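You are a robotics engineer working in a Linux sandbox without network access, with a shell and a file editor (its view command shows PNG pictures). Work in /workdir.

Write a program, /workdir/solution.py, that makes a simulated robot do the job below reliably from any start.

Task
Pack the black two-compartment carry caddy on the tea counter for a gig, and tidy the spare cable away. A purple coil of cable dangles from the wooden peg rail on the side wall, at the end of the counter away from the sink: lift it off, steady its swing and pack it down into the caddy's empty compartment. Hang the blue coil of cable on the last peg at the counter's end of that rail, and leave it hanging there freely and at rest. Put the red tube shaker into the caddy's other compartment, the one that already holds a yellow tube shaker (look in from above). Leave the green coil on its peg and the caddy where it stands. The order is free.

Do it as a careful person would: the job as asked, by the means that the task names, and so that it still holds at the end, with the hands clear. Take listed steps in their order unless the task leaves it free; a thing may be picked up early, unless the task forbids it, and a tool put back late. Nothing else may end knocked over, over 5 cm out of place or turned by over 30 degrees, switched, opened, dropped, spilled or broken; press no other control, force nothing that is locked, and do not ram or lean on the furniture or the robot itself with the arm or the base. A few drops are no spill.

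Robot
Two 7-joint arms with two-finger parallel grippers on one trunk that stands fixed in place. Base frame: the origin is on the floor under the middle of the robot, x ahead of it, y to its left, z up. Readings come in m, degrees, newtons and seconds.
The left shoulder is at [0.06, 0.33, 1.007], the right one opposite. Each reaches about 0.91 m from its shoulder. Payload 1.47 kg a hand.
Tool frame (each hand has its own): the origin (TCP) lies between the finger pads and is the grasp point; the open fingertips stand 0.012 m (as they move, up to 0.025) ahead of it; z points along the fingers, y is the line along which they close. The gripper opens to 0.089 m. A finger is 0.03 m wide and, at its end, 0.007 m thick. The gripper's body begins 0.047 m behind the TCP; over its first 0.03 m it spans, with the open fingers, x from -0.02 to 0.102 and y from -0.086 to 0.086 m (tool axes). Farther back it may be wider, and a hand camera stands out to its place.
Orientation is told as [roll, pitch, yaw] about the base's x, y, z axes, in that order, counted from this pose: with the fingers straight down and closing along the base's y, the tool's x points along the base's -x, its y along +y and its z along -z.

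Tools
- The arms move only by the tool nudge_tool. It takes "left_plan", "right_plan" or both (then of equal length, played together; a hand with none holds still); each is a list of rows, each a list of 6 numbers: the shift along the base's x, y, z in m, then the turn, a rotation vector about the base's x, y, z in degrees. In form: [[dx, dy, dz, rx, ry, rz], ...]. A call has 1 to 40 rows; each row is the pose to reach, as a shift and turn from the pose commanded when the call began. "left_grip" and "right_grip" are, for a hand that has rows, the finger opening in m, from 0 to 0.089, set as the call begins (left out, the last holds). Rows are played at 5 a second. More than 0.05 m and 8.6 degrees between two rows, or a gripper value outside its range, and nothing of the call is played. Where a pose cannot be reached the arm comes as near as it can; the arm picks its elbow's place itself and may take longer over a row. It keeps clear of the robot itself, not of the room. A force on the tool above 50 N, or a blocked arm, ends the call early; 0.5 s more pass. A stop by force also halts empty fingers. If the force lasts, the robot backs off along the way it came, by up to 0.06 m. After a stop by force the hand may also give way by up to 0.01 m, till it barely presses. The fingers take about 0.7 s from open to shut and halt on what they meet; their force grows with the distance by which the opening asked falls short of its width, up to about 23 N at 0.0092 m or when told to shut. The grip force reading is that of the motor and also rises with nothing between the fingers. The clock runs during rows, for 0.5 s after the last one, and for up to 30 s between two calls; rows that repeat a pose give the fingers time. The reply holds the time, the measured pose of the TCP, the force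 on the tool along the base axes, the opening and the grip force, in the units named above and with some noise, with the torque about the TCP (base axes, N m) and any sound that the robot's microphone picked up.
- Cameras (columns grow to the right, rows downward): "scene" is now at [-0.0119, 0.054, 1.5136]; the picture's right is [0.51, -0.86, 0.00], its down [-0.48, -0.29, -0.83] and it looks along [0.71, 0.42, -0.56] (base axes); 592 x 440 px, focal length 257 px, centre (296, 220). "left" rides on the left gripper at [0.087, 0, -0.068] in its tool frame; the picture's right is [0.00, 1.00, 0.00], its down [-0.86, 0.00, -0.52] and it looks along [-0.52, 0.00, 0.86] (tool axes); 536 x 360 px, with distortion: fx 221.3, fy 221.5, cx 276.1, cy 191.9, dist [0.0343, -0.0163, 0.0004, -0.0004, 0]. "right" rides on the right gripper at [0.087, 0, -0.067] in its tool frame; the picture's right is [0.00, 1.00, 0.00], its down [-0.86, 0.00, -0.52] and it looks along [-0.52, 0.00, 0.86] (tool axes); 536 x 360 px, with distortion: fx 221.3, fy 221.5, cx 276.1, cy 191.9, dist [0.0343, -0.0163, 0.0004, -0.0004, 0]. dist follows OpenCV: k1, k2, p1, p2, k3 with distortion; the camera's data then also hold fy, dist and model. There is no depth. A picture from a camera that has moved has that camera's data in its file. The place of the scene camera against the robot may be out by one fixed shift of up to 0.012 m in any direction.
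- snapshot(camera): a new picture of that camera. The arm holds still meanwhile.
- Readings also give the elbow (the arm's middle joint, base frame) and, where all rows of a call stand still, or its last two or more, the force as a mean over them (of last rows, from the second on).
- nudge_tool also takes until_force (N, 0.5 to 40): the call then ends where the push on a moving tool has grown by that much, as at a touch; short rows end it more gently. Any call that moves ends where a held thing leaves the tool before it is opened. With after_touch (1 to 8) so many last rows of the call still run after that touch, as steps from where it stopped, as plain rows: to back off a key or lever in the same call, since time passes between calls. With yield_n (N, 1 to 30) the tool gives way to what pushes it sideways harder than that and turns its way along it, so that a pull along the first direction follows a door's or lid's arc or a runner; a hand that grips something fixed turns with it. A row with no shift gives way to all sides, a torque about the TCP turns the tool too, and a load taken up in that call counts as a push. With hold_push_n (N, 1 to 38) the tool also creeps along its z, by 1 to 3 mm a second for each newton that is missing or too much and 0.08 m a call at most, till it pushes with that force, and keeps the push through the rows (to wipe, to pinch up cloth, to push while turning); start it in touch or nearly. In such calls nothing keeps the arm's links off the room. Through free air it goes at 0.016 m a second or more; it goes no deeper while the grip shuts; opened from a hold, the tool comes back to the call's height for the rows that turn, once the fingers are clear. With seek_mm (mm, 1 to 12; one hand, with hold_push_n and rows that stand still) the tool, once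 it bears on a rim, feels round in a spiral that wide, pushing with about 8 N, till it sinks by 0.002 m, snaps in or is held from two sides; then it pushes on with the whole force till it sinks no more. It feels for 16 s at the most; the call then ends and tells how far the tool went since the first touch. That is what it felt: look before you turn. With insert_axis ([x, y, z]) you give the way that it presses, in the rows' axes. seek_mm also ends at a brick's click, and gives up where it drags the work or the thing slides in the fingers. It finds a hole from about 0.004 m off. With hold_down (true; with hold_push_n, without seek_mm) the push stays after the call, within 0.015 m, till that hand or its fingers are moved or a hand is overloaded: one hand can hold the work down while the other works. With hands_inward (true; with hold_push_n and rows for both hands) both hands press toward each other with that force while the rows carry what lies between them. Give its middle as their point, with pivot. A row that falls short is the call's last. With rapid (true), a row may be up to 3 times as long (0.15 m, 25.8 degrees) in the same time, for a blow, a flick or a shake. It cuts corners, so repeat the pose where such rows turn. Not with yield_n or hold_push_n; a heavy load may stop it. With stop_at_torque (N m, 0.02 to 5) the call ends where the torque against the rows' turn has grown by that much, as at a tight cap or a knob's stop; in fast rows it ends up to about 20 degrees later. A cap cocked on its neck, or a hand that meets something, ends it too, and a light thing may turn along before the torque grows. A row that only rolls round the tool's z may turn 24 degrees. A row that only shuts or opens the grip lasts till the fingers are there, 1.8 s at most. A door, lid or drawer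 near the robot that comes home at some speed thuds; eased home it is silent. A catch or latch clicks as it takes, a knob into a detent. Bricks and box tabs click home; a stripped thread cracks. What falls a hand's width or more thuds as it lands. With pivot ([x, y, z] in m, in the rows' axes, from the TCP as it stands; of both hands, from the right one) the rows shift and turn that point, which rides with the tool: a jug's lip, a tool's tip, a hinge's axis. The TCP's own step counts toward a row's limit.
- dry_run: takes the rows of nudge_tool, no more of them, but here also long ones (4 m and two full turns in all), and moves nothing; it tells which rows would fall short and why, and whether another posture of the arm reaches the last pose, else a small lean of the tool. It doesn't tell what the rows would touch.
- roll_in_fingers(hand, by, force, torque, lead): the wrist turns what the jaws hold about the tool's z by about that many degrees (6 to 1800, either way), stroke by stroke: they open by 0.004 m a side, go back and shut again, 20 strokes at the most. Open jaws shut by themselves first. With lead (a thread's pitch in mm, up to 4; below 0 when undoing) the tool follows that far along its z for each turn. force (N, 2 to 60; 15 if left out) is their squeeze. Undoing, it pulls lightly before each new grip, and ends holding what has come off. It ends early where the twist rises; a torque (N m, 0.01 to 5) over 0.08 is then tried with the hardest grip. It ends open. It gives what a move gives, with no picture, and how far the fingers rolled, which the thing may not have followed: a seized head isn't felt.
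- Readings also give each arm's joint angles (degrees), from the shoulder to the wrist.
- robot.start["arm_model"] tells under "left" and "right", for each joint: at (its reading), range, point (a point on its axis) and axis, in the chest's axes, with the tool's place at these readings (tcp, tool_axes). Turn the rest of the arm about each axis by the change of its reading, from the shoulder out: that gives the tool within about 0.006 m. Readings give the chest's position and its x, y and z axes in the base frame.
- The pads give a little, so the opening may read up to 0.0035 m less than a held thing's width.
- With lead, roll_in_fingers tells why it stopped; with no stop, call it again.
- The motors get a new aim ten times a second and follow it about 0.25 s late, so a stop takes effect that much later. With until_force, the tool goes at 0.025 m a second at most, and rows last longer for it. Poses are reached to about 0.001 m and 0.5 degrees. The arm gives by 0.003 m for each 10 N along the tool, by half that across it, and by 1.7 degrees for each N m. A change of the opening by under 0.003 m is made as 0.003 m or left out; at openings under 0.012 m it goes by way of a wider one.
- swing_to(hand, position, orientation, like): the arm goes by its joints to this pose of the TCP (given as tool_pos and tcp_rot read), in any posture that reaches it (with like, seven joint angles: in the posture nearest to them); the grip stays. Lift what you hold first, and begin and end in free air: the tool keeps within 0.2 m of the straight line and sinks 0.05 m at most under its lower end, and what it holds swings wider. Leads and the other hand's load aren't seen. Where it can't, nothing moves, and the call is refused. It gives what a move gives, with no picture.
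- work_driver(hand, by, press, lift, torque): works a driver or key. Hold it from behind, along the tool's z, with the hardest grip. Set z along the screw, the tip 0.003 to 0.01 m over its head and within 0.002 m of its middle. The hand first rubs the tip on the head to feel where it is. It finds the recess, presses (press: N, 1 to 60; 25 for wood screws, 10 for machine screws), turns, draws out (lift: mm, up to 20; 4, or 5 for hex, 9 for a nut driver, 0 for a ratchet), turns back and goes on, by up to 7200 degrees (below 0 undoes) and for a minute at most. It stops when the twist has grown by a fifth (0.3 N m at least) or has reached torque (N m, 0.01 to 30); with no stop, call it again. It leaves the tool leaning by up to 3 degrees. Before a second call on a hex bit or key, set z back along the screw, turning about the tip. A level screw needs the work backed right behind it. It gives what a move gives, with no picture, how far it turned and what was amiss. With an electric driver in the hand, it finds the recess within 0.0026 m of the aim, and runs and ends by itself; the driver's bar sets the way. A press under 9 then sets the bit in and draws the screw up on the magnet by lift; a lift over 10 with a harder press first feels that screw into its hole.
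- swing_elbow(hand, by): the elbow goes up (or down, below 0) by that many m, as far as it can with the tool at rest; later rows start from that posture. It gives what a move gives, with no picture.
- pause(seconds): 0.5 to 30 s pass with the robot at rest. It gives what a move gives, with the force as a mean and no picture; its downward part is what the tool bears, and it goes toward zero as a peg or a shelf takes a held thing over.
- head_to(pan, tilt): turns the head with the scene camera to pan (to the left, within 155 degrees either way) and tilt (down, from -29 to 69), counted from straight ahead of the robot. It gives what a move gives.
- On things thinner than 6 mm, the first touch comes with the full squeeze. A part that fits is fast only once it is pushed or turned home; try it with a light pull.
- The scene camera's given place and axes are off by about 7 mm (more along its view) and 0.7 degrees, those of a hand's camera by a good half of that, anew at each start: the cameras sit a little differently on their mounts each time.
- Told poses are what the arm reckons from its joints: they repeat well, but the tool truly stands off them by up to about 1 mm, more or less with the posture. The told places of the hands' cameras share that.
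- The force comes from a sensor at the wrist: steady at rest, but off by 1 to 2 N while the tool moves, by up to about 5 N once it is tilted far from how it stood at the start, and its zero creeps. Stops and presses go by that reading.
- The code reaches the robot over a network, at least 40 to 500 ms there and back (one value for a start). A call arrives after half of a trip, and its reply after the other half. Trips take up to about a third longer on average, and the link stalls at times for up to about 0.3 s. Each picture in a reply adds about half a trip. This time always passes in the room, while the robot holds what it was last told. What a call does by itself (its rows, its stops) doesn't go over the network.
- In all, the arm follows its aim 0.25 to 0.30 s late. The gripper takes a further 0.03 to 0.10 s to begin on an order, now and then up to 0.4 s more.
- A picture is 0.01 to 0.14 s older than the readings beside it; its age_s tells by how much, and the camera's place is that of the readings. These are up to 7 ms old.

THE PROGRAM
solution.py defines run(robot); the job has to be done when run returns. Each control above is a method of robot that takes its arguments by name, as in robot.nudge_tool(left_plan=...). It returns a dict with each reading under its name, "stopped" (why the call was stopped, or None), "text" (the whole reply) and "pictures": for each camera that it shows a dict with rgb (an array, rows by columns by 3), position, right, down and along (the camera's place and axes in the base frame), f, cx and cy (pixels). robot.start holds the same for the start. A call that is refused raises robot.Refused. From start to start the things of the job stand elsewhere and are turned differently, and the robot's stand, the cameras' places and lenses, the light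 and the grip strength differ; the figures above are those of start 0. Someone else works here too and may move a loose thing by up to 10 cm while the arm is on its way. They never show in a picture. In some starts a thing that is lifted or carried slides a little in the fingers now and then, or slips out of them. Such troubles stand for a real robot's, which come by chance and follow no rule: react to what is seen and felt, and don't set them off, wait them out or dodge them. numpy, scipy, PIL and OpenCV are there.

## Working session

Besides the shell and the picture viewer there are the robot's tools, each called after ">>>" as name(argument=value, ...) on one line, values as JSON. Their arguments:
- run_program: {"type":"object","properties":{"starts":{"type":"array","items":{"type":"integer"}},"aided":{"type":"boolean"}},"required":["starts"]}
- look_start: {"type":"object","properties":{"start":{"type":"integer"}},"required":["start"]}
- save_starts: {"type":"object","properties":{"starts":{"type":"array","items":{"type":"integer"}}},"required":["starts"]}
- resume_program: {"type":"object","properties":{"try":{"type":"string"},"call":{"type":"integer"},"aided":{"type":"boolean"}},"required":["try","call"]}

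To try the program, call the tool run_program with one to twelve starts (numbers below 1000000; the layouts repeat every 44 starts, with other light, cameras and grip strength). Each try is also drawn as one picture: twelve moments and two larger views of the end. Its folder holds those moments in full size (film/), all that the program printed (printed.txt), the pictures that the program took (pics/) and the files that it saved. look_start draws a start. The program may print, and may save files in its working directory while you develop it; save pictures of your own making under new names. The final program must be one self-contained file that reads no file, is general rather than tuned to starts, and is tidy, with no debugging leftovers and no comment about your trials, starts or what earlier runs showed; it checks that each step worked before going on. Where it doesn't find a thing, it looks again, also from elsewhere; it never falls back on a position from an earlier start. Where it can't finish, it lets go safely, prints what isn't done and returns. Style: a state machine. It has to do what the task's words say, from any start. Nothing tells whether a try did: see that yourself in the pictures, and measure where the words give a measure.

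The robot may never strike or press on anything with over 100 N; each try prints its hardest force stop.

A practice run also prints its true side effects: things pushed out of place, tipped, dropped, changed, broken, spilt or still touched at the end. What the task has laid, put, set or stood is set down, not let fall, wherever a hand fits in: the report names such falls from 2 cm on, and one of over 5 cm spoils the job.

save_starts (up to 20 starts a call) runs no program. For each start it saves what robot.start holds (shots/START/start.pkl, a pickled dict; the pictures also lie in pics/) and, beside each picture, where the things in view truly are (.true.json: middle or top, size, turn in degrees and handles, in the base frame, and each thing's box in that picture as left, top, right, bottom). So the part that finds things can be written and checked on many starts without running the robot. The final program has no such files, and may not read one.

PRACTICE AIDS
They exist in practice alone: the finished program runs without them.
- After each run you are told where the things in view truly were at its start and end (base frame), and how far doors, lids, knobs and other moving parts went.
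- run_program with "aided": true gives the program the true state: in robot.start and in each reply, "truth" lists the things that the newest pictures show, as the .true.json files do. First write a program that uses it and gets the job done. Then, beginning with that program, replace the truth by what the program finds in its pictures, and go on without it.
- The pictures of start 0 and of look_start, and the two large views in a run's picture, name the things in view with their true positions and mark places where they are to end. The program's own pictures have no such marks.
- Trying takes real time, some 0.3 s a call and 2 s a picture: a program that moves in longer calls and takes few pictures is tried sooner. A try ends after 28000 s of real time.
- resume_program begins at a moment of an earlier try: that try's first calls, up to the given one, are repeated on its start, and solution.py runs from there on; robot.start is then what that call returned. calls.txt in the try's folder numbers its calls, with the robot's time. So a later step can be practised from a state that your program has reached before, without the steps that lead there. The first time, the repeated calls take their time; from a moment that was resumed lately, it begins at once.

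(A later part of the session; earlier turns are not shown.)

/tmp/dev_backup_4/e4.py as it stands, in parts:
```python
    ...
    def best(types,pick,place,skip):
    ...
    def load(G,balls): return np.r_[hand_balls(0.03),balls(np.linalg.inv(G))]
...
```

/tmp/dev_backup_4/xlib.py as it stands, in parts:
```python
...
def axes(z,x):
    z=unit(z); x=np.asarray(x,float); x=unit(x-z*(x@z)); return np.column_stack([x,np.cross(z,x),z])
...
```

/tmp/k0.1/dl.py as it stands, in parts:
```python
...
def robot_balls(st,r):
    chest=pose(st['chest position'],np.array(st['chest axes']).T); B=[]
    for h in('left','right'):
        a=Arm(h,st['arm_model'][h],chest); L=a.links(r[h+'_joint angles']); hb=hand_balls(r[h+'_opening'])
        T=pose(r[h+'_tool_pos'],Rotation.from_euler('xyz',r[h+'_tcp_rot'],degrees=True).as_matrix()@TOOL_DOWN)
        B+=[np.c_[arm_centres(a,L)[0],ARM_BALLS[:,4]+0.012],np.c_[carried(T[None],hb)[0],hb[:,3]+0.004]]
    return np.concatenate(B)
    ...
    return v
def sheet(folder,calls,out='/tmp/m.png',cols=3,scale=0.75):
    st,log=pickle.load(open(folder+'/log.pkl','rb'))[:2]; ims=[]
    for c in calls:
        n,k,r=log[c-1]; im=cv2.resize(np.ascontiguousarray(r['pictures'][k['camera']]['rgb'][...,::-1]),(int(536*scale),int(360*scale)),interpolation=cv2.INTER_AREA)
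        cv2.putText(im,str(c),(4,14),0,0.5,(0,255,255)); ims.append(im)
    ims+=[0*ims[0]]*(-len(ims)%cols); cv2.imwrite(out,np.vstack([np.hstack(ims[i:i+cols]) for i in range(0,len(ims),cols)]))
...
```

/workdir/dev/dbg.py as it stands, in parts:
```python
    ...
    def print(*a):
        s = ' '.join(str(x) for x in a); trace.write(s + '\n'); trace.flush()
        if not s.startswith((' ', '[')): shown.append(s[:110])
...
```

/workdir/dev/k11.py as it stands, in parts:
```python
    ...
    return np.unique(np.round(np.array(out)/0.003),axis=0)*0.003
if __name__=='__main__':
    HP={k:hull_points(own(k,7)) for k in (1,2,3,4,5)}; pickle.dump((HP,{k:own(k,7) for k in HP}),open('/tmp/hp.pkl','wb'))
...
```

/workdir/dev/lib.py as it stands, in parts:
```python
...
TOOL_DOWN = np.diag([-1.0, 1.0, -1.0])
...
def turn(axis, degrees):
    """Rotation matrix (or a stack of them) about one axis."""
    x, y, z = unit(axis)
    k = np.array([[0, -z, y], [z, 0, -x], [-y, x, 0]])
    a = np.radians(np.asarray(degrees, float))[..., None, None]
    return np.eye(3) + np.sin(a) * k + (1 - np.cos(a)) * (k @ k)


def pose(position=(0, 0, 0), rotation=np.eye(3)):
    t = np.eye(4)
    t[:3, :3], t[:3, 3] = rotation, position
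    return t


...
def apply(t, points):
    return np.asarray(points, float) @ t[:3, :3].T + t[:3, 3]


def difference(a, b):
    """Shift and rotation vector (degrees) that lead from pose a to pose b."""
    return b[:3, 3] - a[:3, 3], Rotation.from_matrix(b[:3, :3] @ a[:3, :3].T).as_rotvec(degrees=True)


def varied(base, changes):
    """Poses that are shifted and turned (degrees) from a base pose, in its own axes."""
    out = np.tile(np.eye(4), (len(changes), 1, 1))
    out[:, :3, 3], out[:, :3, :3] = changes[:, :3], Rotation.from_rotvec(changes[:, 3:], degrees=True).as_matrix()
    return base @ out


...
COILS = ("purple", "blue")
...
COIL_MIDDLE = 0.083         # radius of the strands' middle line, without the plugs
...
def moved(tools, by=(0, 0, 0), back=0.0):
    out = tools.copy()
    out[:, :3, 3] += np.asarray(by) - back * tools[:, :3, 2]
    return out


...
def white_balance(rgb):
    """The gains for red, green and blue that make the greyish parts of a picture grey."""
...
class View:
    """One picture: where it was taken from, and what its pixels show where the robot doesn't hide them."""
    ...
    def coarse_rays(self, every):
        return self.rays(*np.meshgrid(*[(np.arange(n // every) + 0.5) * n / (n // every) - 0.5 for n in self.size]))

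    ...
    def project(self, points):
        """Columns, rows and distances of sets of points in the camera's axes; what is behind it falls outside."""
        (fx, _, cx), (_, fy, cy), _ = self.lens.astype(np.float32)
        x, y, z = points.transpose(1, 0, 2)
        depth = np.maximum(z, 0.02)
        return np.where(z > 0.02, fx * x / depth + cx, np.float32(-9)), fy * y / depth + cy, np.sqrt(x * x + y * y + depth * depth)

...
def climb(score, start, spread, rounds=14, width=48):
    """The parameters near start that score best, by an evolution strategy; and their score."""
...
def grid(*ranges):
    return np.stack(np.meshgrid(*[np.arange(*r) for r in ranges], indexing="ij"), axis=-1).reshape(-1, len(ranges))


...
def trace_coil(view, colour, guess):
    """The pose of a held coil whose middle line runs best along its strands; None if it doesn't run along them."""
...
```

```bash
cd /workdir/dev; cat > h2.py <<'E'
from dl import *
import glob
D=[]
for f in sorted(sum([glob.glob('../runs/0%d*'%k) for k in (16,17,19,20,21)],[])):
    try: st,log,states=pickle.load(open(f+'/log.pkl','rb'))
    except Exception: continue
    last=st; ref=None
    for i,(n,k,r) in enumerate(log):
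        if 'left_tool_pos' in r: last=r
        S=[x for x in states if x[1]<=i][-1]
        if n=='snapshot' and S[2] in COILS and k['camera']==S[3] and S[0] in('take','steady','carry') and 0.012<last[S[3]+'_opening']<0.042:
            h=S[3]; T=pose(last[h+'_tool_pos'],Rotation.from_euler('xyz',last[h+'_tcp_rot'],degrees=True).as_matrix()@TOOL_DOWN)
            ts=[t for t in r['truth'] if t['name']=='coiled cable' and 'centre' in t]
            if not ts: continue
            t=min(ts,key=lambda t:np.linalg.norm(t['centre']-T[:3,3]))
            if S[0]=='take': ref=len(D); G=S[4]
            if ref is None: continue
            D.append(dict(f=f[8:],name=S[2],call=i+1,state=S[0],cam=h,pic=r['pictures'][h],gains=white_balance(st['pictures'][h]['rgb']),balls=robot_balls(st,last),scene=S[5],T=T,true=apply(np.linalg.inv(T),t['centre']),tilt=t['tilt'],yaw=t['yaw'],G=G,ref=ref,open=last[h+'_opening']))
pickle.dump(D,open('/tmp/heldc.pkl','wb')); print(len(D))
E
python h2.py; cat > h3.py <<'E'
from dl import *
D=pickle.load(open('/tmp/heldc.pkl','rb'))
def view(d):
    return View(d['cam'],d['pic'],d['gains'],d['balls'])
def tl(T): return np.degrees(np.arccos(abs(T[2,2])))
def draw(d,v,Ps):
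    im=cv2.undistort(d['pic']['rgb'],v.lens,np.array(d['pic']['dist']))[...,::-1].copy()
    for P,c in zip(Ps,((0,255,255),(0,255,0),(0,0,255))):
        if P is None: continue
        p=apply(P,turn(Z,np.arange(0,360,4))@(COIL_MIDDLE*X)); u,w,_=v.project(np.float32((v.axes@(p-v.position).T)[None]))
        for a,b in zip(u[0],w[0]): cv2.circle(im,(int(np.clip(a,-99,999)),int(np.clip(b,-99,999))),2,c,-1)
    cv2.putText(im,'%s %d'%(d['f'],d['call']),(4,14),0,0.5,(0,255,255)); return im
if __name__=='__main__':
  E=[];ims=[]
  for i,d in enumerate(D):
    v=view(d); t0=time.time()
    if d['state']=='take':
        g=d['T']@np.linalg.inv(d['G']); f=trace_coil(v,d['name'],g); d['looks']=np.linalg.inv(d['G']) if f is None else np.linalg.inv(d['T'])@f
    else:
        g=d['T']@D[d['ref']]['looks']; f=trace_coil(v,d['name'],g)
    if f is None: print(d['f'],d['call'],'none'); ims.append(draw(d,v,[g,f])); continue
    tt=min(d['tilt'],180-d['tilt']); ec=1000*((np.linalg.inv(d['T'])@f)[:3,3]-d['true']); s,sp=difference(g,f)
    E.append((np.linalg.norm(ec),abs(tl(f)-tt),np.linalg.norm(sp),time.time()-t0))
    if np.linalg.norm(ec)>12 or abs(tl(f)-tt)>9 or np.linalg.norm(sp)>14:
        print(d['f'],d['call'],d['state'],d['name'],d['open'],'centre err',ec.round(),'tilt true/guess/fit',tt,round(tl(g)),round(tl(f)),'turn',round(np.linalg.norm(sp))); ims.append(draw(d,v,[g,f]))
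  print(len(E)); print(np.percentile(E,[50,90,97,100],axis=0))
  ims=[cv2.resize(x,None,fx=.6,fy=.6,interpolation=cv2.INTER_AREA) for x in ims[:25]]; ims+=[0*ims[0]]*(-len(ims)%5); cv2.imwrite('/tmp/m.png',np.vstack([np.hstack(ims[i:i+5]) for i in range(0,len(ims),5)]))
E
python h3.py
```

```text
295
017_start27 33 carry purple 0.0287 centre err [-3.  0. 12.] tilt true/guess/fit 75 74 75 turn 1
017_start29 58 take blue 0.0229 centre err [ 7. -7. 11.] tilt true/guess/fit 0 0 8 turn 8
017_start29 62 steady blue 0.0229 centre err [ 8. -8. 13.] tilt true/guess/fit 0 8 10 turn 2
017_start29 65 carry blue 0.0229 centre err [ 8. -8. 12.] tilt true/guess/fit 90 82 80 turn 1
017_start4 47 take blue 0.0229 centre err [ 0.  0. -5.] tilt true/guess/fit 0 0 11 turn 10
017_start4 51 steady blue 0.0229 centre err [-0.  3. -7.] tilt true/guess/fit 0 10 10 turn 1
017_start93 211 steady blue 0.0228 centre err [ 6. -4. -0.] tilt true/guess/fit 0 9 13 turn 4
019_start100 50 take blue 0.0228 centre err [ 0. -1. -5.] tilt true/guess/fit 0 0 10 turn 9
019_start100 54 steady blue 0.0228 centre err [ 2.  0. -9.] tilt true/guess/fit 0 9 11 turn 2
019_start33 21 take purple 0.0308 centre err [  9.  -1. -11.] tilt true/guess/fit 89 90 89 turn 4
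019_start33 25 steady purple 0.0281 centre err [  5.   0. -11.] tilt true/guess/fit 88 89 87 turn 4
019_start33 29 carry purple 0.0281 centre err [  4.   1. -12.] tilt true/guess/fit 82 79 74 turn 6
019_start35 63 carry blue 0.0227 centre err [ -0.   0. -15.] tilt true/guess/fit 89 88 87 turn 1
019_start55 48 steady blue 0.0228 centre err [ 7. -7.  7.] tilt true/guess/fit 0 6 8 turn 2
019_start55 50 carry blue 0.0228 centre err [ 6. -7.  8.] tilt true/guess/fit 90 84 80 turn 4
019_start93 33 carry purple 0.0236 centre err [11. -2. -5.] tilt true/guess/fit 62 57 56 turn 3
020_start39 79 take blue 0.0255 centre err [ 1.  8. 15.] tilt true/guess/fit 0 0 13 turn 13
020_start39 83 steady blue 0.0255 centre err [-1.  9. 16.] tilt true/guess/fit 1 12 15 turn 2
020_start39 86 carry blue 0.0249 centre err [-0.  9. 14.] tilt true/guess/fit 90 77 72 turn 5
020_start4 86 steady blue 0.0229 centre err [ 5.  0. -8.] tilt true/guess/fit 0 8 13 turn 6
020_start4 89 carry blue 0.0229 centre err [  4.   1. -13.] tilt true/guess/fit 90 85 82 turn 3
020_start40 66 carry blue 0.0228 centre err [  5.  -4. -18.] tilt true/guess/fit 82 89 85 turn 7
020_start43 54 carry blue 0.0229 centre err [ -4. -10.   8.] tilt true/guess/fit 90 87 86 turn 1
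021_start138 54 steady blue 0.0228 centre err [ 4. -8.  9.] tilt true/guess/fit 1 1 3 turn 2
021_start138 58 carry blue 0.0228 centre err [ 6. -7. 10.] tilt true/guess/fit 90 90 88 turn 2
021_start146 25 steady purple 0.0292 centre err [-7. -1. 14.] tilt true/guess/fit 89 86 89 turn 5
021_start146 30 carry purple 0.0292 centre err [-6. -0. 15.] tilt true/guess/fit 75 79 75 turn 5
021_start146 58 carry blue 0.0229 centre err [-3. -7. 10.] tilt true/guess/fit 89 87 88 turn 1
021_start149 30 carry purple 0.0259 centre err [  9.  -5. -27.] tilt true/guess/fit 58 68 62 turn 8
021_start149 34 steady purple 0.0256 centre err [ 10.  -2. -23.] tilt true/guess/fit 61 69 65 turn 6
021_start149 37 carry purple 0.0256 centre err [ 10.  -3. -25.] tilt true/guess/fit 60 69 62 turn 9
021_start149 41 steady purple 0.0256 centre err [  9.  -3. -23.] tilt true/guess/fit 60 69 64 turn 7
021_start149 44 carry purple 0.025 centre err [ 12.  -3. -23.] tilt true/guess/fit 57 89 83 turn 8
021_start149 48 steady purple 0.025 centre err [ 14.  -1. -21.] tilt true/guess/fit 61 90 88 turn 4
021_start149 51 carry purple 0.0227 centre err [ 15.   1. -17.] tilt true/guess/fit 58 87 88 turn 2
021_start149 55 steady purple 0.0227 centre err [ 14.   1. -17.] tilt true/guess/fit 59 88 88 turn 3
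021_start149 61 carry purple 0.0227 centre err [ 10.  -4. -19.] tilt true/guess/fit 72 69 69 turn 4
021_start160 61 take blue 0.0231 centre err [-6. -1.  1.] tilt true/guess/fit 0 0 11 turn 11
021_start164 21 take purple 0.0232 centre err [  5.   3. -13.] tilt true/guess/fit 89 89 83 turn 7
295
[[ 7.127  2.621  2.425  0.067]
 [12.053  7.19   6.727  0.086]
 [19.929 11.421  8.309  0.097]
 [29.091 30.483 12.542  0.166]]
```

View /tmp/m.png

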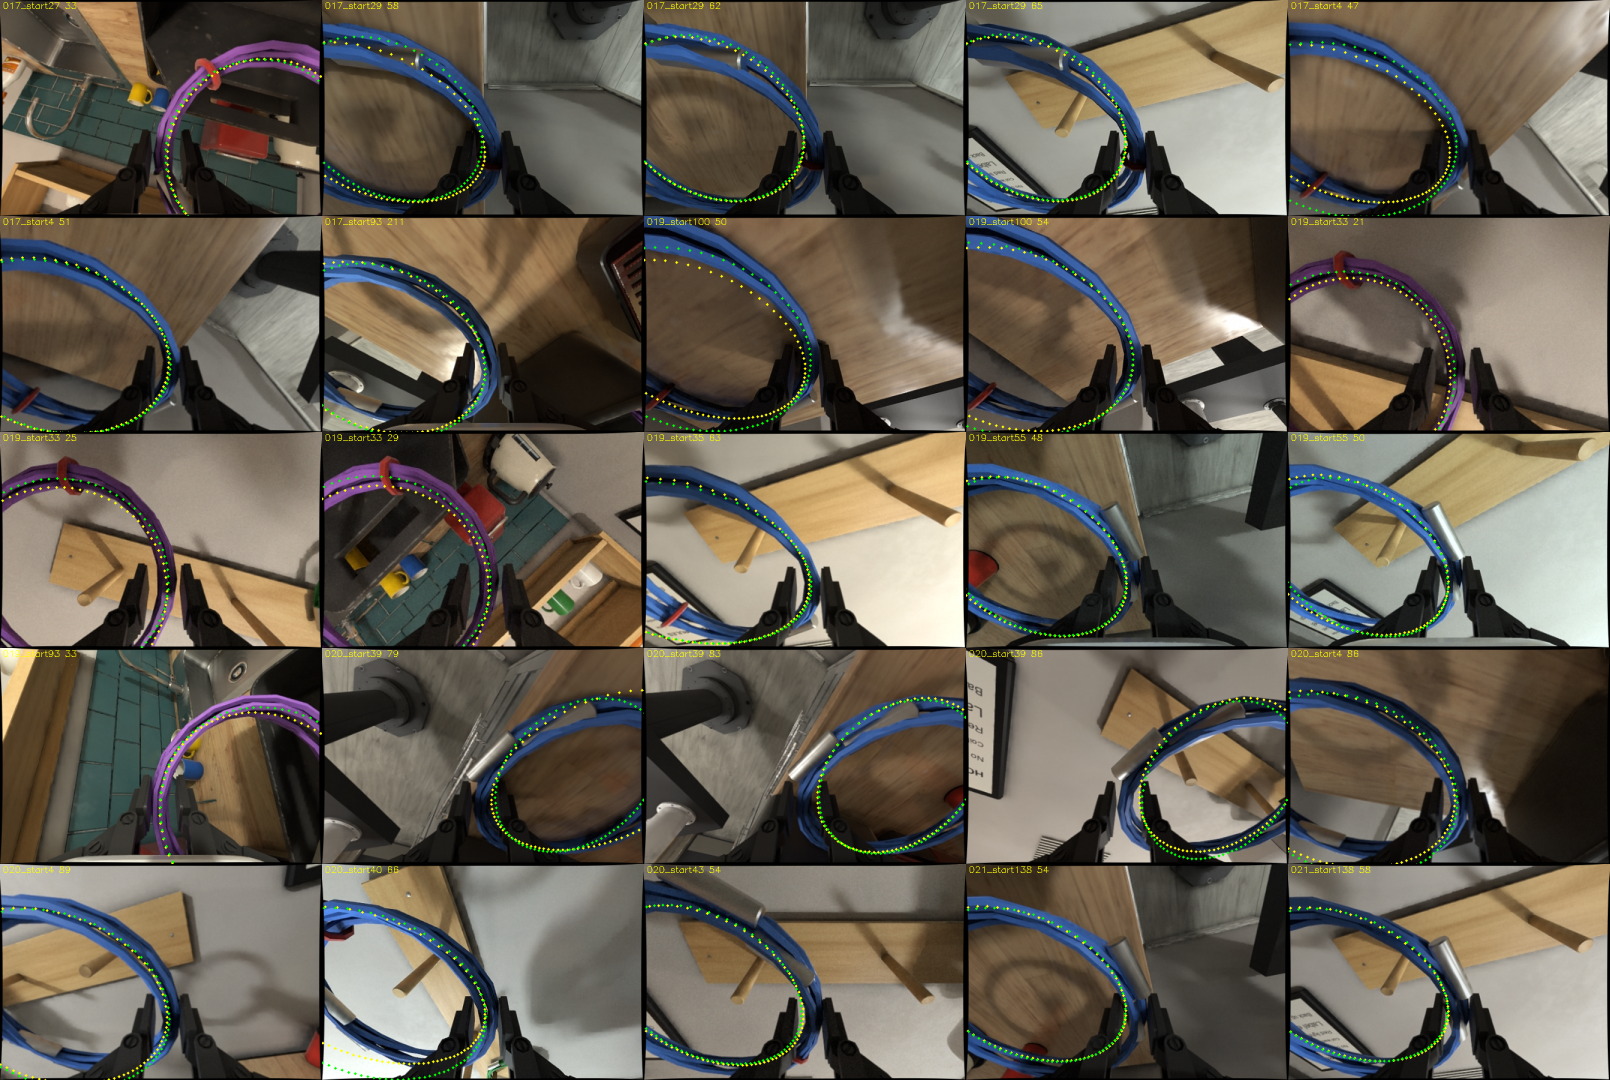

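```bash
cd /workdir/dev; cat > h4.py <<'E'
from h3 import *
def scorer(view,colour):
    strands = cv2.morphologyEx(np.uint8(view.maps[colour] > 0.2), cv2.MORPH_CLOSE, np.ones((7, 7))) | (view.free < 0.5)
    inside = np.minimum(cv2.distanceTransform(strands, cv2.DIST_L2, 5), 400)
    outside = np.minimum(cv2.distanceTransform(1 - strands, cv2.DIST_L2, 5), 400)
    depth = np.float32(inside - outside) / view.lens[0, 0]
    ring = (turn(Z, np.arange(0, 360, 4)) @ (COIL_MIDDLE * X) - COIL_MIDDLE * X).T
    def score(poses):
        u, v, far = view.project(np.float32(view.axes @ (poses[:, :3, :3] @ ring + poses[:, :3, 3:] - view.position[:, None])))
        seen = cv2.remap(view.free, u, v, cv2.INTER_LINEAR)
        deep = np.clip(far * cv2.remap(np.float32(depth), u, v, cv2.INTER_LINEAR), -0.03, 0.006)
        return np.sum(deep * seen, axis=1) / (seen.sum(axis=1) + 3)
    return score
ims=[]
for d in D:
  if d['f']=='021_start149' and d['call'] in (27,30,44):
    v=view(d); sc=scorer(v,d['name']); pin=d['T']@np.linalg.inv(d['G'])@pose(COIL_MIDDLE*X)
    print(d['call'],'true centre in pinch frame',apply(np.linalg.inv(pin),apply(d['T'],d['true'])),d['tilt'],d['yaw'])
    sh=grid((-.004,.0041,.002),(-.004,.0041,.004),(-.012,.0121,.003)); best=(-9,)
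    for a in range(-50,51,10):
        row=[]
        for b in range(-30,31,10):
            P=varied(pin,np.c_[sh,np.tile([a,b,0],(len(sh),1))]); s=sc(P); row.append('%5.1f/%3d'%(1000*s.max(),tl(P[0])))
            if s.max()>best[0]: best=(s.max(),P[np.argmax(s)]@pose(-COIL_MIDDLE*X))
        print('%4d'%a,*row)
    ims.append(draw(d,v,[pin@pose(-COIL_MIDDLE*X),best[1]]))
cv2.imwrite('/tmp/m.png',np.hstack(ims))
for n in COILS: print(n,np.sort([d['open'] for d in D if d['state']=='take' and d['name']==n]).round(4).tolist())
E
python h4.py
```

```text
27 true centre in pinch frame [-0.079 -0.002 -0.004] 95 -5.0
 -50  -7.5/ 66 -11.3/ 60 -13.5/ 54 -14.0/ 48 -13.8/ 43 -12.9/ 37 -10.8/ 32
 -40  -2.7/ 72  -5.5/ 67 -10.5/ 62 -13.7/ 56 -14.4/ 51 -14.2/ 45 -11.7/ 40
 -30   0.5/ 80  -0.6/ 75  -4.1/ 70 -11.0/ 64 -13.4/ 59 -15.0/ 54 -14.0/ 49
 -20   2.5/ 88   2.9/ 83   1.2/ 78  -4.8/ 73 -11.8/ 68 -14.6/ 63 -14.2/ 58
 -10   3.3/ 83   4.0/ 88   4.4/ 86   1.6/ 81  -8.6/ 76 -13.5/ 71 -13.8/ 67
   0   3.0/ 75   4.4/ 79   4.7/ 84   4.4/ 89  -2.3/ 85 -12.0/ 80 -13.0/ 75
  10   2.8/ 66   3.8/ 71   4.7/ 75   4.7/ 80   3.3/ 86  -9.6/ 88 -11.9/ 84
  20   2.8/ 57   3.2/ 62   4.1/ 67   4.7/ 72   3.3/ 77  -7.4/ 82 -10.8/ 87
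  30   2.8/ 48   2.7/ 53   3.0/ 58   3.3/ 64   0.7/ 69  -6.5/ 74  -9.2/ 79
  40   2.4/ 40   2.2/ 45   2.2/ 50   1.2/ 55  -3.1/ 61  -6.4/ 67  -8.0/ 72
  50   2.2/ 31   1.8/ 36   1.4/ 42   0.1/ 48  -6.3/ 54  -7.5/ 59  -7.9/ 65
30 true centre in pinch frame [-0.078 -0.013  0.015] 58 31.0
 -50  -6.3/ 85  -9.6/ 80 -10.0/ 74 -10.2/ 68 -10.2/ 62  -9.5/ 55  -8.1/ 48
 -40  -0.1/ 86  -4.5/ 87  -7.6/ 81  -9.1/ 75  -9.8/ 69 -10.4/ 62  -9.1/ 55
 -30   3.7/ 79   0.3/ 84  -4.3/ 89  -7.3/ 83  -8.8/ 76 -10.2/ 69 -10.3/ 62
 -20   4.5/ 71   3.5/ 77  -0.1/ 83  -4.9/ 89  -7.3/ 83  -9.3/ 76  -9.4/ 69
 -10   4.6/ 63   4.6/ 69   3.4/ 75  -1.4/ 82  -5.7/ 89  -8.3/ 83  -8.9/ 76
   0   4.4/ 55   4.7/ 61   4.5/ 68   2.8/ 74  -3.2/ 82  -7.2/ 89  -8.7/ 83
  10   4.2/ 47   4.5/ 54   4.6/ 60   4.5/ 67   1.4/ 75  -6.0/ 82  -8.6/ 89
  20   3.8/ 40   4.2/ 46   4.3/ 53   4.7/ 61   4.1/ 68  -3.0/ 76  -9.4/ 83
  30   3.3/ 32   3.7/ 39   4.2/ 47   4.3/ 55   2.9/ 63   2.9/ 70 -10.8/ 78
  40   2.9/ 25   3.3/ 33   3.6/ 41   3.8/ 49   4.9/ 58   3.6/ 65  -9.7/ 73
  50   2.7/ 20   2.8/ 29   3.1/ 37   1.8/ 45   3.9/ 54  -1.8/ 62  -9.0/ 69
44 true centre in pinch frame [-0.078 -0.009  0.013] 123 -63.0
 -50  -8.1/ 31 -11.4/ 36 -11.9/ 42 -11.8/ 48 -11.6/ 54 -10.4/ 59  -9.1/ 65
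 -40  -1.6/ 40  -6.0/ 45  -9.0/ 50 -10.3/ 56 -10.8/ 61 -11.3/ 67 -10.3/ 72
 -30   2.9/ 49  -0.5/ 53  -5.5/ 58  -8.8/ 64  -9.9/ 69 -11.0/ 74 -11.7/ 79
 -20   4.0/ 58   3.2/ 62  -0.9/ 67  -6.3/ 72  -8.7/ 77 -10.4/ 82 -11.2/ 87
 -10   4.4/ 66   4.5/ 71   3.0/ 76  -1.9/ 81  -7.1/ 86  -9.4/ 88 -11.0/ 84
   0   4.2/ 75   4.8/ 80   4.9/ 84   2.8/ 89  -4.4/ 85  -8.5/ 80 -10.9/ 75
  10   3.8/ 83   4.6/ 88   4.9/ 86   4.9/ 81   1.2/ 76  -7.4/ 71 -11.1/ 67
  20   3.3/ 87   4.2/ 82   4.5/ 77   4.5/ 72   3.9/ 67  -5.5/ 62 -11.8/ 58
  30   3.4/ 79   3.6/ 74   3.9/ 69   4.2/ 64   4.8/ 59  -2.1/ 54 -11.3/ 49
  40   2.8/ 72   2.9/ 67   3.0/ 61   3.1/ 56   4.6/ 50  -2.6/ 45 -10.0/ 40
  50   2.4/ 65   2.0/ 59   2.0/ 54   1.5/ 48   1.3/ 42  -6.7/ 36  -9.6/ 31
purple [0.0224, 0.0228, 0.0232, 0.0233, 0.0235, 0.0239, 0.0239, 0.024, 0.024, 0.024, 0.024, 0.024, 0.0241, 0.0243, 0.0244, 0.0244, 0.0244, 0.0244, 0.0244, 0.0246, 0.0251, 0.0262, 0.0268, 0.027, 0.0281, 0.0282, 0.0283, 0.0285, 0.0285, 0.0285, 0.0288, 0.0288, 0.0289, 0.029, 0.0291, 0.0291, 0.0292, 0.0292, 0.0292, 0.0293, 0.0295, 0.0297, 0.03, 0.03, 0.0303, 0.0304, 0.0308, 0.0312, 0.0321]
blue [0.0226, 0.0226, 0.0227, 0.0227, 0.0227, 0.0227, 0.0227, 0.0227, 0.0227, 0.0227, 0.0228, 0.0228, 0.0228, 0.0228, 0.0228, 0.0228, 0.0228, 0.0228, 0.0228, 0.0228, 0.0229, 0.0229, 0.0229, 0.0229, 0.0229, 0.0229, 0.0229, 0.0229, 0.0229, 0.0229, 0.0229, 0.023, 0.0231, 0.0233, 0.0235, 0.0236, 0.0236, 0.024, 0.0255, 0.0259, 0.0259, 0.027, 0.0276, 0.0281, 0.0285]
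```

View /tmp/m.png

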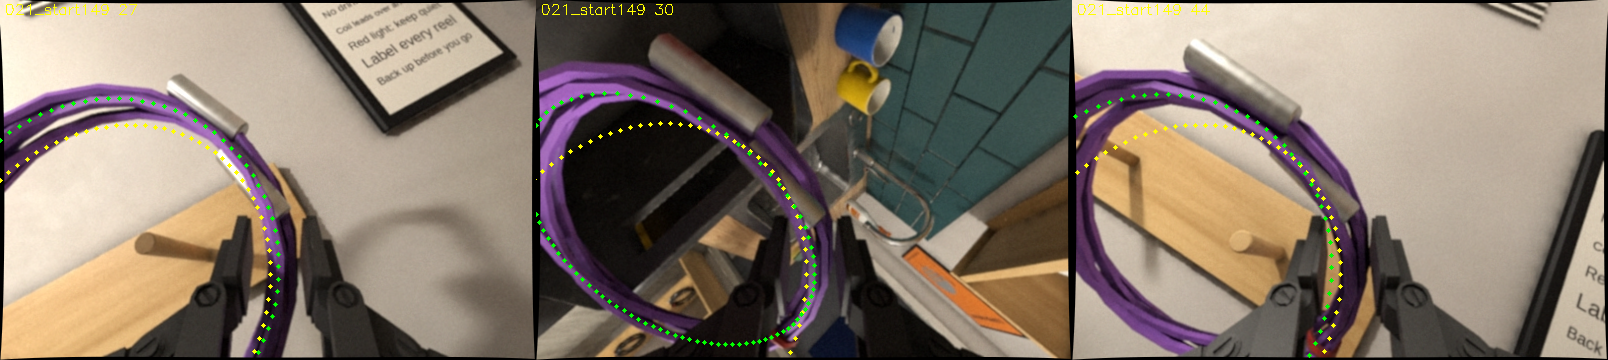

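```bash
cd /workdir/dev; cat > h5.py <<'E'
from h3 import *
import h3
def trace2(view, colour, guess, R=0.084, r=0.008, pen=2e-5, mode='cover'):
    angles=np.arange(0,360,6)
    ring = (turn(Z, angles) @ (R * X) - R * X).T
    tang = (turn(Z, angles) @ Y).T
    ev=np.float32(view.free*np.clip(view.maps[colour],-1,1))
    strands = cv2.morphologyEx(np.uint8(view.maps[colour] > 0.2), cv2.MORPH_CLOSE, np.ones((7, 7)))
    ev=cv2.GaussianBlur(np.float32(view.free*(2.0*strands-1)),(0,0),3,borderType=cv2.BORDER_CONSTANT)
    pinch, spread = guess @ pose(R * X), np.array([0.002, 0.002, 0.006, 8, 6, 0])
    offs=np.linspace(-1,1,7)*6/7
    def raw(changes):
        poses = varied(pinch, changes)
        P=poses[:, :3, :3] @ ring + poses[:, :3, 3:] - view.position[:, None]; T=poses[:, :3, :3] @ tang
        far=np.linalg.norm(P,axis=1); S=np.cross(P,T,axis=1)/far[:,None]; sine=np.linalg.norm(S,axis=1)
        S=S/sine[:,None]; tot=0
        for o in offs:
            u,v,_=view.project(np.float32(view.axes@(P+o*r*S)))
            tot=tot+cv2.remap(ev,u,v,cv2.INTER_LINEAR)
        return np.sum(tot*sine/far**2,axis=1)*(2*r/7)*(R*np.radians(6))
    total=max(np.sum(strands*view.free*(np.abs(view.coarse_rays(1)@view.axes[2])**3))/view.lens[0,0]**2,0.02)
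    def score(c): return raw(c)/total-pen*100*np.sum((c/(spread+1e-9))**2,axis=1)
    G=grid((-40,41,10),(-24,25,6)); G=np.c_[np.zeros((len(G),3)),G,np.zeros(len(G))]
    change,value=climb(score,G[np.argmax(score(G))],spread,16)
    return varied(pinch, change[None])[0] @ pose(-R * X),value
V={}
def ev(fn,show=False,**k):
  E=[]
  for i,d in enumerate(D):
    if i%3 and d['f']!='021_start149' and not show: continue
    if i not in V: v=view(d); v.maps={d['name']:v.maps[d['name']]}; V[i]=v
    v=V[i]; g=d['T']@np.linalg.inv(d['G']); f,val=fn(v,d['name'],g,**k)
    if show: del V[i]
    tt=min(d['tilt'],180-d['tilt']); ec=1000*((np.linalg.inv(d['T'])@f)[:3,3]-d['true']); sp=difference(g,f)[1]
    eg=1000*np.linalg.norm(np.linalg.inv(d['G'])[:3,3]-d['true'])
    E.append((np.linalg.norm(ec),abs(tl(f)-tt),np.linalg.norm(sp),val,eg,abs(tl(g)-tt),d['f']=='021_start149' and 29<d['call']<62))
  E=np.array(E); a=E[E[:,-1]==0]; print(k,'centre',np.percentile(a[:,0],[50,90,100]).round(1),'tilt',np.percentile(a[:,1],[50,90,100]).round(1),'turn',np.percentile(a[:,2],[50,90,100]).round(1),'val',a[:,3].min().round(2),'| 149:',E[E[:,-1]==1][:,:3].mean(axis=0).round(1), 'guess',np.percentile(a[:,4:6],[50,90,100],axis=0).T.round(1).tolist())
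if __name__=='__main__':
  ev(lambda v,n,g:(trace_coil(v,n,g),0))
  for R in (0.083,0.086):
    for r in (0.007,0.009):
      ev(trace2,R=R,r=r)
E
time python h5.py
```

```text
{} centre [ 7.2 12.8 22. ] tilt [ 2.3  6.1 18.3] turn [ 3.7  8.1 18.2] val 0.0 | 149: [27.4 14.1  9.7] guess [[8.3, 12.3, 16.5], [0.6, 2.7, 7.8]]
{'R': 0.083, 'r': 0.007} centre [ 7.3 14.  48.7] tilt [ 1.6  3.8 37.8] turn [ 3.8 10.5 43.6] val 0.11 | 149: [20.5  5.4 22.2] guess [[8.3, 12.3, 16.5], [0.6, 2.7, 7.8]]
{'R': 0.083, 'r': 0.009} centre [ 8.1 13.  77.1] tilt [ 2.7  6.8 21.5] turn [ 5.4 11.2 49.3] val 0.04 | 149: [20.7  8.7 18. ] guess [[8.3, 12.3, 16.5], [0.6, 2.7, 7.8]]
{'R': 0.086, 'r': 0.007} centre [ 6.8 15.7 37.6] tilt [ 1.7  5.8 34.6] turn [ 4.1 12.3 36.3] val 0.47 | 149: [15.3  3.8 25.6] guess [[8.3, 12.3, 16.5], [0.6, 2.7, 7.8]]
{'R': 0.086, 'r': 0.009} centre [ 7.4 14.4 22.1] tilt [ 2.3  5.9 20.2] turn [ 4.1  9.6 24.1] val 0.47 | 149: [17.5  8.8 20.1] guess [[8.3, 12.3, 16.5], [0.6, 2.7, 7.8]]
real	1m21.316s
user	1m19.686s
sys	0m1.231s
```

```bash
cd /workdir/dev; cat > h6.py <<'E'
from dl import *
import glob
D=pickle.load(open('/tmp/heldc.pkl','rb')); out=[]
for f in sorted({d['f'] for d in D}):
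    st,log,states=pickle.load(open('../runs/'+f+'/log.pkl','rb'))
    for d in D:
        if d['f']==f and d['state']=='steady' and log[d['call']][0]=='snapshot' and log[d['call']][1]['camera']=='scene':
            d['head']=log[d['call']][2]['pictures']['scene']; d['hg']=white_balance(st['pictures']['scene']['rgb']); out.append(d)
pickle.dump(out,open('/tmp/heldh.pkl','wb')); print(len(out))
E
python h6.py; cat > h7.py <<'E'
from dl import *
from h3 import tl
D=pickle.load(open('/tmp/heldh.pkl','rb'))
def tracer(view,colour):
    k=7 if view.camera!='scene' else 3
    strands = cv2.morphologyEx(np.uint8(view.maps[colour] > 0.2), cv2.MORPH_CLOSE, np.ones((k, k))) | (view.free < 0.5)
    inside = np.minimum(cv2.distanceTransform(strands, cv2.DIST_L2, 5), 400)
    outside = np.minimum(cv2.distanceTransform(1 - strands, cv2.DIST_L2, 5), 400)
    depth = np.float32(inside - outside) / view.lens[0, 0]
    ring = (turn(Z, np.arange(0, 360, 4)) @ (COIL_MIDDLE * X) - COIL_MIDDLE * X).T
    def score(poses):
        u, v, far = view.project(np.float32(view.axes @ (poses[:, :3, :3] @ ring + poses[:, :3, 3:] - view.position[:, None])))
        seen = cv2.remap(view.free, u, v, cv2.INTER_LINEAR)
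        deep = np.clip(far * cv2.remap(np.float32(depth), u, v, cv2.INTER_LINEAR), -0.03, 0.006)
        return np.sum((deep-0.004) * seen, axis=1) / (seen.sum(axis=1) + 10), seen.mean()
    return score
def joint(hand,head,colour,guess,wide):
    a,b=tracer(hand,colour),tracer(head,colour); pinch=guess@pose(COIL_MIDDLE*X)
    spread=np.array([0.002,0.002,0.006,8,6,0,0.008,0.008])
    def score(c):
        P=varied(pinch,c[:,:6]); return a(P)[0]+b(moved(P,c[:,6:]@head.axes[:2]))[0]-1e-5*np.sum((c/(spread+1e-9))**2*([1,1,1,1,1,1,3,3] if wide else [5,5,5,9,9,1,3,3]),axis=1)
    starts=[np.zeros(8)]+([np.array([0,0,0,x,y,0,0,0]) for x,y in((30,10),(-30,-10),(30,-15),(-30,15))] if wide else [])
    c,val=max((climb(score,s,spread,20) for s in starts),key=lambda f:f[1])
    P=varied(pinch,c[None,:6]); return P[0]@pose(-COIL_MIDDLE*X),val,c,b(P)[1]
for d in D:
    hand=View(d['cam'],d['pic'],d['gains'],d['balls']); head=View('scene',d['head'],d['hg'],d['balls']); g=d['T']@np.linalg.inv(d['G'])
    t0=time.time(); f,val,c,seen=joint(hand,head,d['name'],g,True); t0=time.time()-t0; f0,val0,c0,_=joint(hand,head,d['name'],g,False)
    tt=min(d['tilt'],180-d['tilt']); ec=1000*np.linalg.norm((np.linalg.inv(d['T'])@f)[:3,3]-d['true'])
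    print('%-13s %3d seen %.2f cen %2.0f tilt %2d/%2.0f turn %3.0f %3.0f shift %3.0f %3.0f val %.1f gain %.1f  %.1fs'%(d['f'],d['call'],seen,ec,tt,tl(f),c[3],c[4],1000*c[6],1000*c[7],1000*val,1000*(val-val0),t0))
E
python h7.py
```

```text
57
017_start100   27 seen 0.00 cen 12 tilt 86/86 turn   4  -3 shift  -1   5 val 0.9 gain 1.3  0.6s
017_start22    24 seen 0.41 cen  8 tilt 87/89 turn   2  -3 shift   2 -21 val 2.1 gain 1.5  0.4s
017_start23    22 seen 0.88 cen 10 tilt 88/88 turn   6  -2 shift  -3  -2 val 2.5 gain 0.4  0.6s
017_start24    24 seen 0.79 cen  9 tilt 88/90 turn   8  -2 shift   1  -5 val 2.7 gain 0.5  0.6s
017_start25    25 seen 0.00 cen  5 tilt 88/89 turn   2  -2 shift   0  -0 val 1.0 gain 0.8  0.7s
017_start26    24 seen 0.40 cen  5 tilt 87/86 turn  -4   3 shift   4 -13 val 2.3 gain 0.9  0.5s
017_start27    28 seen 0.54 cen 10 tilt 89/86 turn   4  -3 shift   3  -9 val 1.0 gain 0.2  0.6s
017_start29    24 seen 0.44 cen  2 tilt 88/87 turn   4  -2 shift  -3  -4 val 2.6 gain 0.8  0.6s
017_start30    25 seen 0.00 cen  9 tilt 88/90 turn   1  -5 shift   0   2 val 0.8 gain 1.6  0.6s
017_start4     24 seen 0.42 cen  3 tilt 88/89 turn   3  -4 shift  -1 -14 val 2.5 gain 1.0  0.5s
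017_start93    28 seen 0.74 cen  7 tilt 88/87 turn   2   1 shift   3   5 val 2.9 gain 0.9  0.5s
017_start93    33 seen 0.69 cen  7 tilt 84/85 turn  -0  -1 shift  -2   2 val 2.8 gain 0.9  0.5s
017_start93    38 seen 0.65 cen  6 tilt 84/84 turn  -4  -0 shift  -1  -1 val 3.0 gain 0.9  0.5s
017_start93    64 seen 0.77 cen  7 tilt 88/89 turn  -0   2 shift   5   8 val 3.0 gain 0.4  0.6s
017_start93    69 seen 0.59 cen 14 tilt 89/83 turn -12  12 shift  -4  12 val 3.0 gain 1.1  0.6s
017_start93    74 seen 0.56 cen  6 tilt 88/90 turn  -1   1 shift   3   4 val 3.1 gain 0.4  0.5s
017_start93   100 seen 0.46 cen  7 tilt 86/89 turn  -2  -4 shift   1   9 val 2.9 gain 0.5  0.5s
019_start100   25 seen 0.52 cen  5 tilt 86/83 turn  -5   3 shift  -2  -6 val 1.9 gain 1.6  0.6s
019_start14    25 seen 0.91 cen  2 tilt 87/86 turn  -4   2 shift   6   1 val 2.2 gain 0.6  0.5s
019_start20    25 seen 0.88 cen 11 tilt 89/87 turn   3  -1 shift  13 -12 val 2.4 gain 0.2  0.4s
019_start25    23 seen 0.00 cen  6 tilt 88/90 turn   1  -3 shift  -0  -0 val 1.0 gain 0.8  0.3s
019_start33    25 seen 0.30 cen  2 tilt 88/82 turn  10  -4 shift   1  -1 val 2.3 gain 1.1  0.3s
019_start34    23 seen 0.00 cen  6 tilt 87/90 turn   2  -4 shift   0  -0 val 1.1 gain 0.6  0.5s
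019_start35    23 seen 0.00 cen  6 tilt 88/89 turn   1  -3 shift   0   0 val 1.0 gain 0.7  0.6s
019_start37    31 seen 0.91 cen 19 tilt 87/85 turn   1   6 shift  13  -5 val 2.3 gain 0.2  0.5s
019_start38    23 seen 0.90 cen  5 tilt 88/86 turn  -1   5 shift -11  -9 val 1.8 gain 1.5  0.5s
019_start42    25 seen 0.00 cen  9 tilt 88/89 turn   0  -5 shift  -0   1 val 1.1 gain 0.4  0.5s
019_start55    23 seen 0.49 cen 10 tilt 87/84 turn   7  -0 shift  -2 -22 val 2.2 gain 0.7  0.5s
019_start93    26 seen 0.72 cen  5 tilt 88/88 turn   2  -2 shift   0   5 val 2.8 gain 1.0  0.5s
020_start1     21 seen 0.85 cen  6 tilt 88/87 turn   6  -3 shift   4  -9 val 2.5 gain 0.4  0.6s
020_start16    21 seen 0.35 cen  2 tilt 86/83 turn   6   2 shift   2 -10 val 2.4 gain 1.0  0.6s
020_start26    23 seen 0.00 cen  2 tilt 87/89 turn   2  -2 shift   0  -0 val 1.1 gain 0.6  0.5s
020_start3     22 seen 0.85 cen  3 tilt 88/90 turn   8   1 shift -11 -13 val 2.3 gain 0.8  0.5s
020_start34    23 seen 0.87 cen  6 tilt 87/85 turn  -3   4 shift  -7 -14 val 2.0 gain 1.4  0.5s
020_start36    22 seen 0.79 cen  5 tilt 88/88 turn   5  -3 shift  -4  -3 val 2.8 gain 0.4  0.6s
020_start38    23 seen 0.00 cen 10 tilt 88/90 turn  -0  -1 shift   0   0 val 0.9 gain 1.2  0.5s
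020_start39    21 seen 0.88 cen 13 tilt 88/87 turn   6  -3 shift  20 -11 val 2.0 gain 0.3  0.6s
020_start4     23 seen 0.36 cen  3 tilt 85/81 turn   8   3 shift   3 -16 val 2.2 gain 1.5  0.6s
020_start40    22 seen 0.00 cen  5 tilt 88/88 turn   0  -7 shift   0   0 val 1.2 gain 0.1  0.5s
020_start43    23 seen 0.32 cen  5 tilt 88/86 turn   5  -4 shift -13   3 val 2.0 gain 0.5  0.5s
020_start51    25 seen 0.84 cen  8 tilt 88/87 turn   4   2 shift -12   8 val 3.0 gain 0.3  0.6s
021_start133   21 seen 0.87 cen  3 tilt 89/86 turn   5  -3 shift  12 -10 val 2.2 gain 0.2  0.5s
021_start136   24 seen 0.38 cen  6 tilt 87/88 turn   3  -2 shift  -4  -8 val 2.6 gain 0.9  0.6s
021_start137   29 seen 0.76 cen  3 tilt 88/88 turn   4  -4 shift  -6  -2 val 3.1 gain 0.3  0.5s
021_start138   26 seen 0.00 cen  8 tilt 87/90 turn   1  -4 shift  -6  -8 val 0.7 gain 1.6  0.5s
021_start140   25 seen 0.55 cen 26 tilt 89/87 turn  -1   6 shift -28  -5 val 1.3 gain 1.6  0.4s
021_start141   27 seen 0.88 cen 11 tilt 88/88 turn   2   6 shift  -4 -13 val 2.1 gain 0.2  0.5s
021_start144   24 seen 0.00 cen  8 tilt 87/87 turn   3  -0 shift  -1   2 val 1.0 gain 1.0  0.4s
021_start146   25 seen 0.90 cen 16 tilt 89/87 turn  -2   2 shift  17  -4 val 1.8 gain 0.3  0.5s
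021_start149   27 seen 0.87 cen  4 tilt 85/88 turn   5   4 shift   8  -8 val 2.4 gain 0.5  0.5s
021_start149   34 seen 0.83 cen  2 tilt 61/65 turn  33  12 shift  12  -8 val 2.7 gain 2.1  0.5s
021_start149   41 seen 0.85 cen  2 tilt 60/64 turn  32  11 shift  13  -8 val 2.7 gain 1.8  0.6s
021_start149   48 seen 0.78 cen  3 tilt 61/59 turn  29  11 shift   3  -6 val 2.4 gain 1.9  0.6s
021_start149   55 seen 0.82 cen  2 tilt 59/56 turn  34   7 shift   2  -8 val 2.3 gain 1.6  0.6s
021_start160   22 seen 0.71 cen 16 tilt 87/85 turn   4   1 shift   7  -6 val 3.0 gain 0.1  0.5s
021_start163   21 seen 0.76 cen  5 tilt 88/84 turn  -3   4 shift  -8  -5 val 2.3 gain 0.6  0.5s
021_start164   25 seen 0.86 cen  8 tilt 89/88 turn   5   1 shift -14  -9 val 2.0 gain 1.5  0.4s
```

```bash
cd /workdir; grep -H "   caddy" runs/0{17,19,20,21}*/trace.txt | python3 -c "
import sys,re,numpy as np
R=[]
for l in sys.stdin:
    f=l.split('/')[1]; v=[float(x) for x in re.findall(r'-?\d+\.?\d*',l.split('caddy')[1])]; R.append((f,v))
s=np.array([np.hypot(*v[:2]) for f,v in R]); a=np.array([abs(v[3]) for f,v in R]); print(len(R),np.percentile(s,[50,90,97]),np.percentile(a,[50,90,97]))
for f,v in R:
    if np.hypot(*v[:2])>8 or abs(v[3])>2: print(f,v)
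"; sed -n '/plan red/,$p' runs/021_start144/trace.txt | cut -c1-90 | tr '\n' ';'; echo; head -22 runs/021_start146/trace.txt | cut -c1-90 | tr '\n' ';'
```

```text
128 [ 1.41421356  5.51890093 16.24818071] [0. 2. 4.]
017_start93 [25.0, 15.0, 0.0, 6.0, 0.84, 1.0]
019_start20 [8.0, 6.0, 0.0, -0.0, 0.8, 0.99]
019_start93 [8.0, -0.0, 0.0, -3.0, 0.85, 1.0]
019_start93 [8.0, 1.0, 0.0, -4.0, 0.87, 0.97]
021_start133 [-4.0, -3.0, 0.0, 3.0, 0.79, 0.99]
021_start149 [-6.0, -18.0, 0.0, 3.0, 0.72, 1.0]
021_start149 [-5.0, -17.0, 0.0, 4.0, 0.74, 0.99]
021_start149 [-6.0, -14.0, 0.0, 4.0, 0.82, 0.9]
021_start149 [-6.0, -15.0, 0.0, 3.0, 0.82, 0.95]
021_start149 [-9.0, -14.0, 0.0, 5.0, 0.65, 0.99]
   plan red None inf 0;   detour 1.98 5.89 right left;[approach t=318 call 104];   approach [1. 6. 0.];   approach [ 1. -1.  0.];[take t=338 call 110];   there 0.48 1.0;   width 0.0468;[steady t=353 call 117];   in hand: not seen;   caddy [ 0. -0.  0.] -0.0 0.8 1.0;[carry t=355 call 120] cpu 117 mem 337;carry (red): stopped in row 7 (right hand): the held thing left the tool; the commanded po;[recover t=367 call 121];[choose t=370 call 124] cpu 128 mem 343;[search t=370 call 124];[choose t=398 call 136] cpu 137 mem 392;[plan t=398 call 136];   plan red None inf 0;   detour 2.48 inf None left;   plan red None inf 1;   detour 2.28 inf None right;   plan red None inf 2;   detour 1.79 inf None right;no arm reaches the red thing with a grasp that is of use;[choose t=398 call 136] cpu 243 mem 392;[search t=398 call 136];[choose t=444 call 145] cpu 252 mem 397;[plan t=444 call 145];   plan red None inf 0;   detour 2.48 inf None left;   plan red None inf 1;   detour 2.28 inf None right;   plan red None inf 2;   detour 1.79 inf None right;no arm reaches the red thing with a grasp that is of use;[choose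 t=444 call 145] cpu 392 mem 397;[search t=444 call 145];[choose t=492 call 154] cpu 403 mem 398;[inspect t=492 call 154];   caddy [ 0. -0.  0.] 0.0 0.8 1.0;[choose t=501 call 158] cpu 406 mem 398;[finish t=501 call 158] cpu 406 mem 398;not done: the red shaker isn't in the yellow shaker's compartment;
[orient t=0 call 0];[survey t=0 call 0];   caddy [1. 1. 0.] -1.0 0.91 0.95;[choose t=29 call 10] cpu 24 mem 319;[plan t=29 call 10];   plan purple left 0.31 0;[approach t=29 call 10];   approach [-7.  9.  0.];   approach [ 0. -0. -0.];[take t=67 call 17];   there 0.5 0.53;   width 0.0292;take (purple): stopped in row 5 (left hand): the force on the tool changed by as much as w;[recover t=78 call 22];[steady t=78 call 22];   in hand [-2. -1.  4.] [0. 5. 0.];[carry t=82 call 26] cpu 38 mem 353;   in hand [-1. -0.  5.] [1. 5. 1.];[lower t=106 call 30];   lower True -0.0064 0.0 [ 0.8 -0.2 -4.3];[release t=115 call 32];   out 2.1 0.0648;
```

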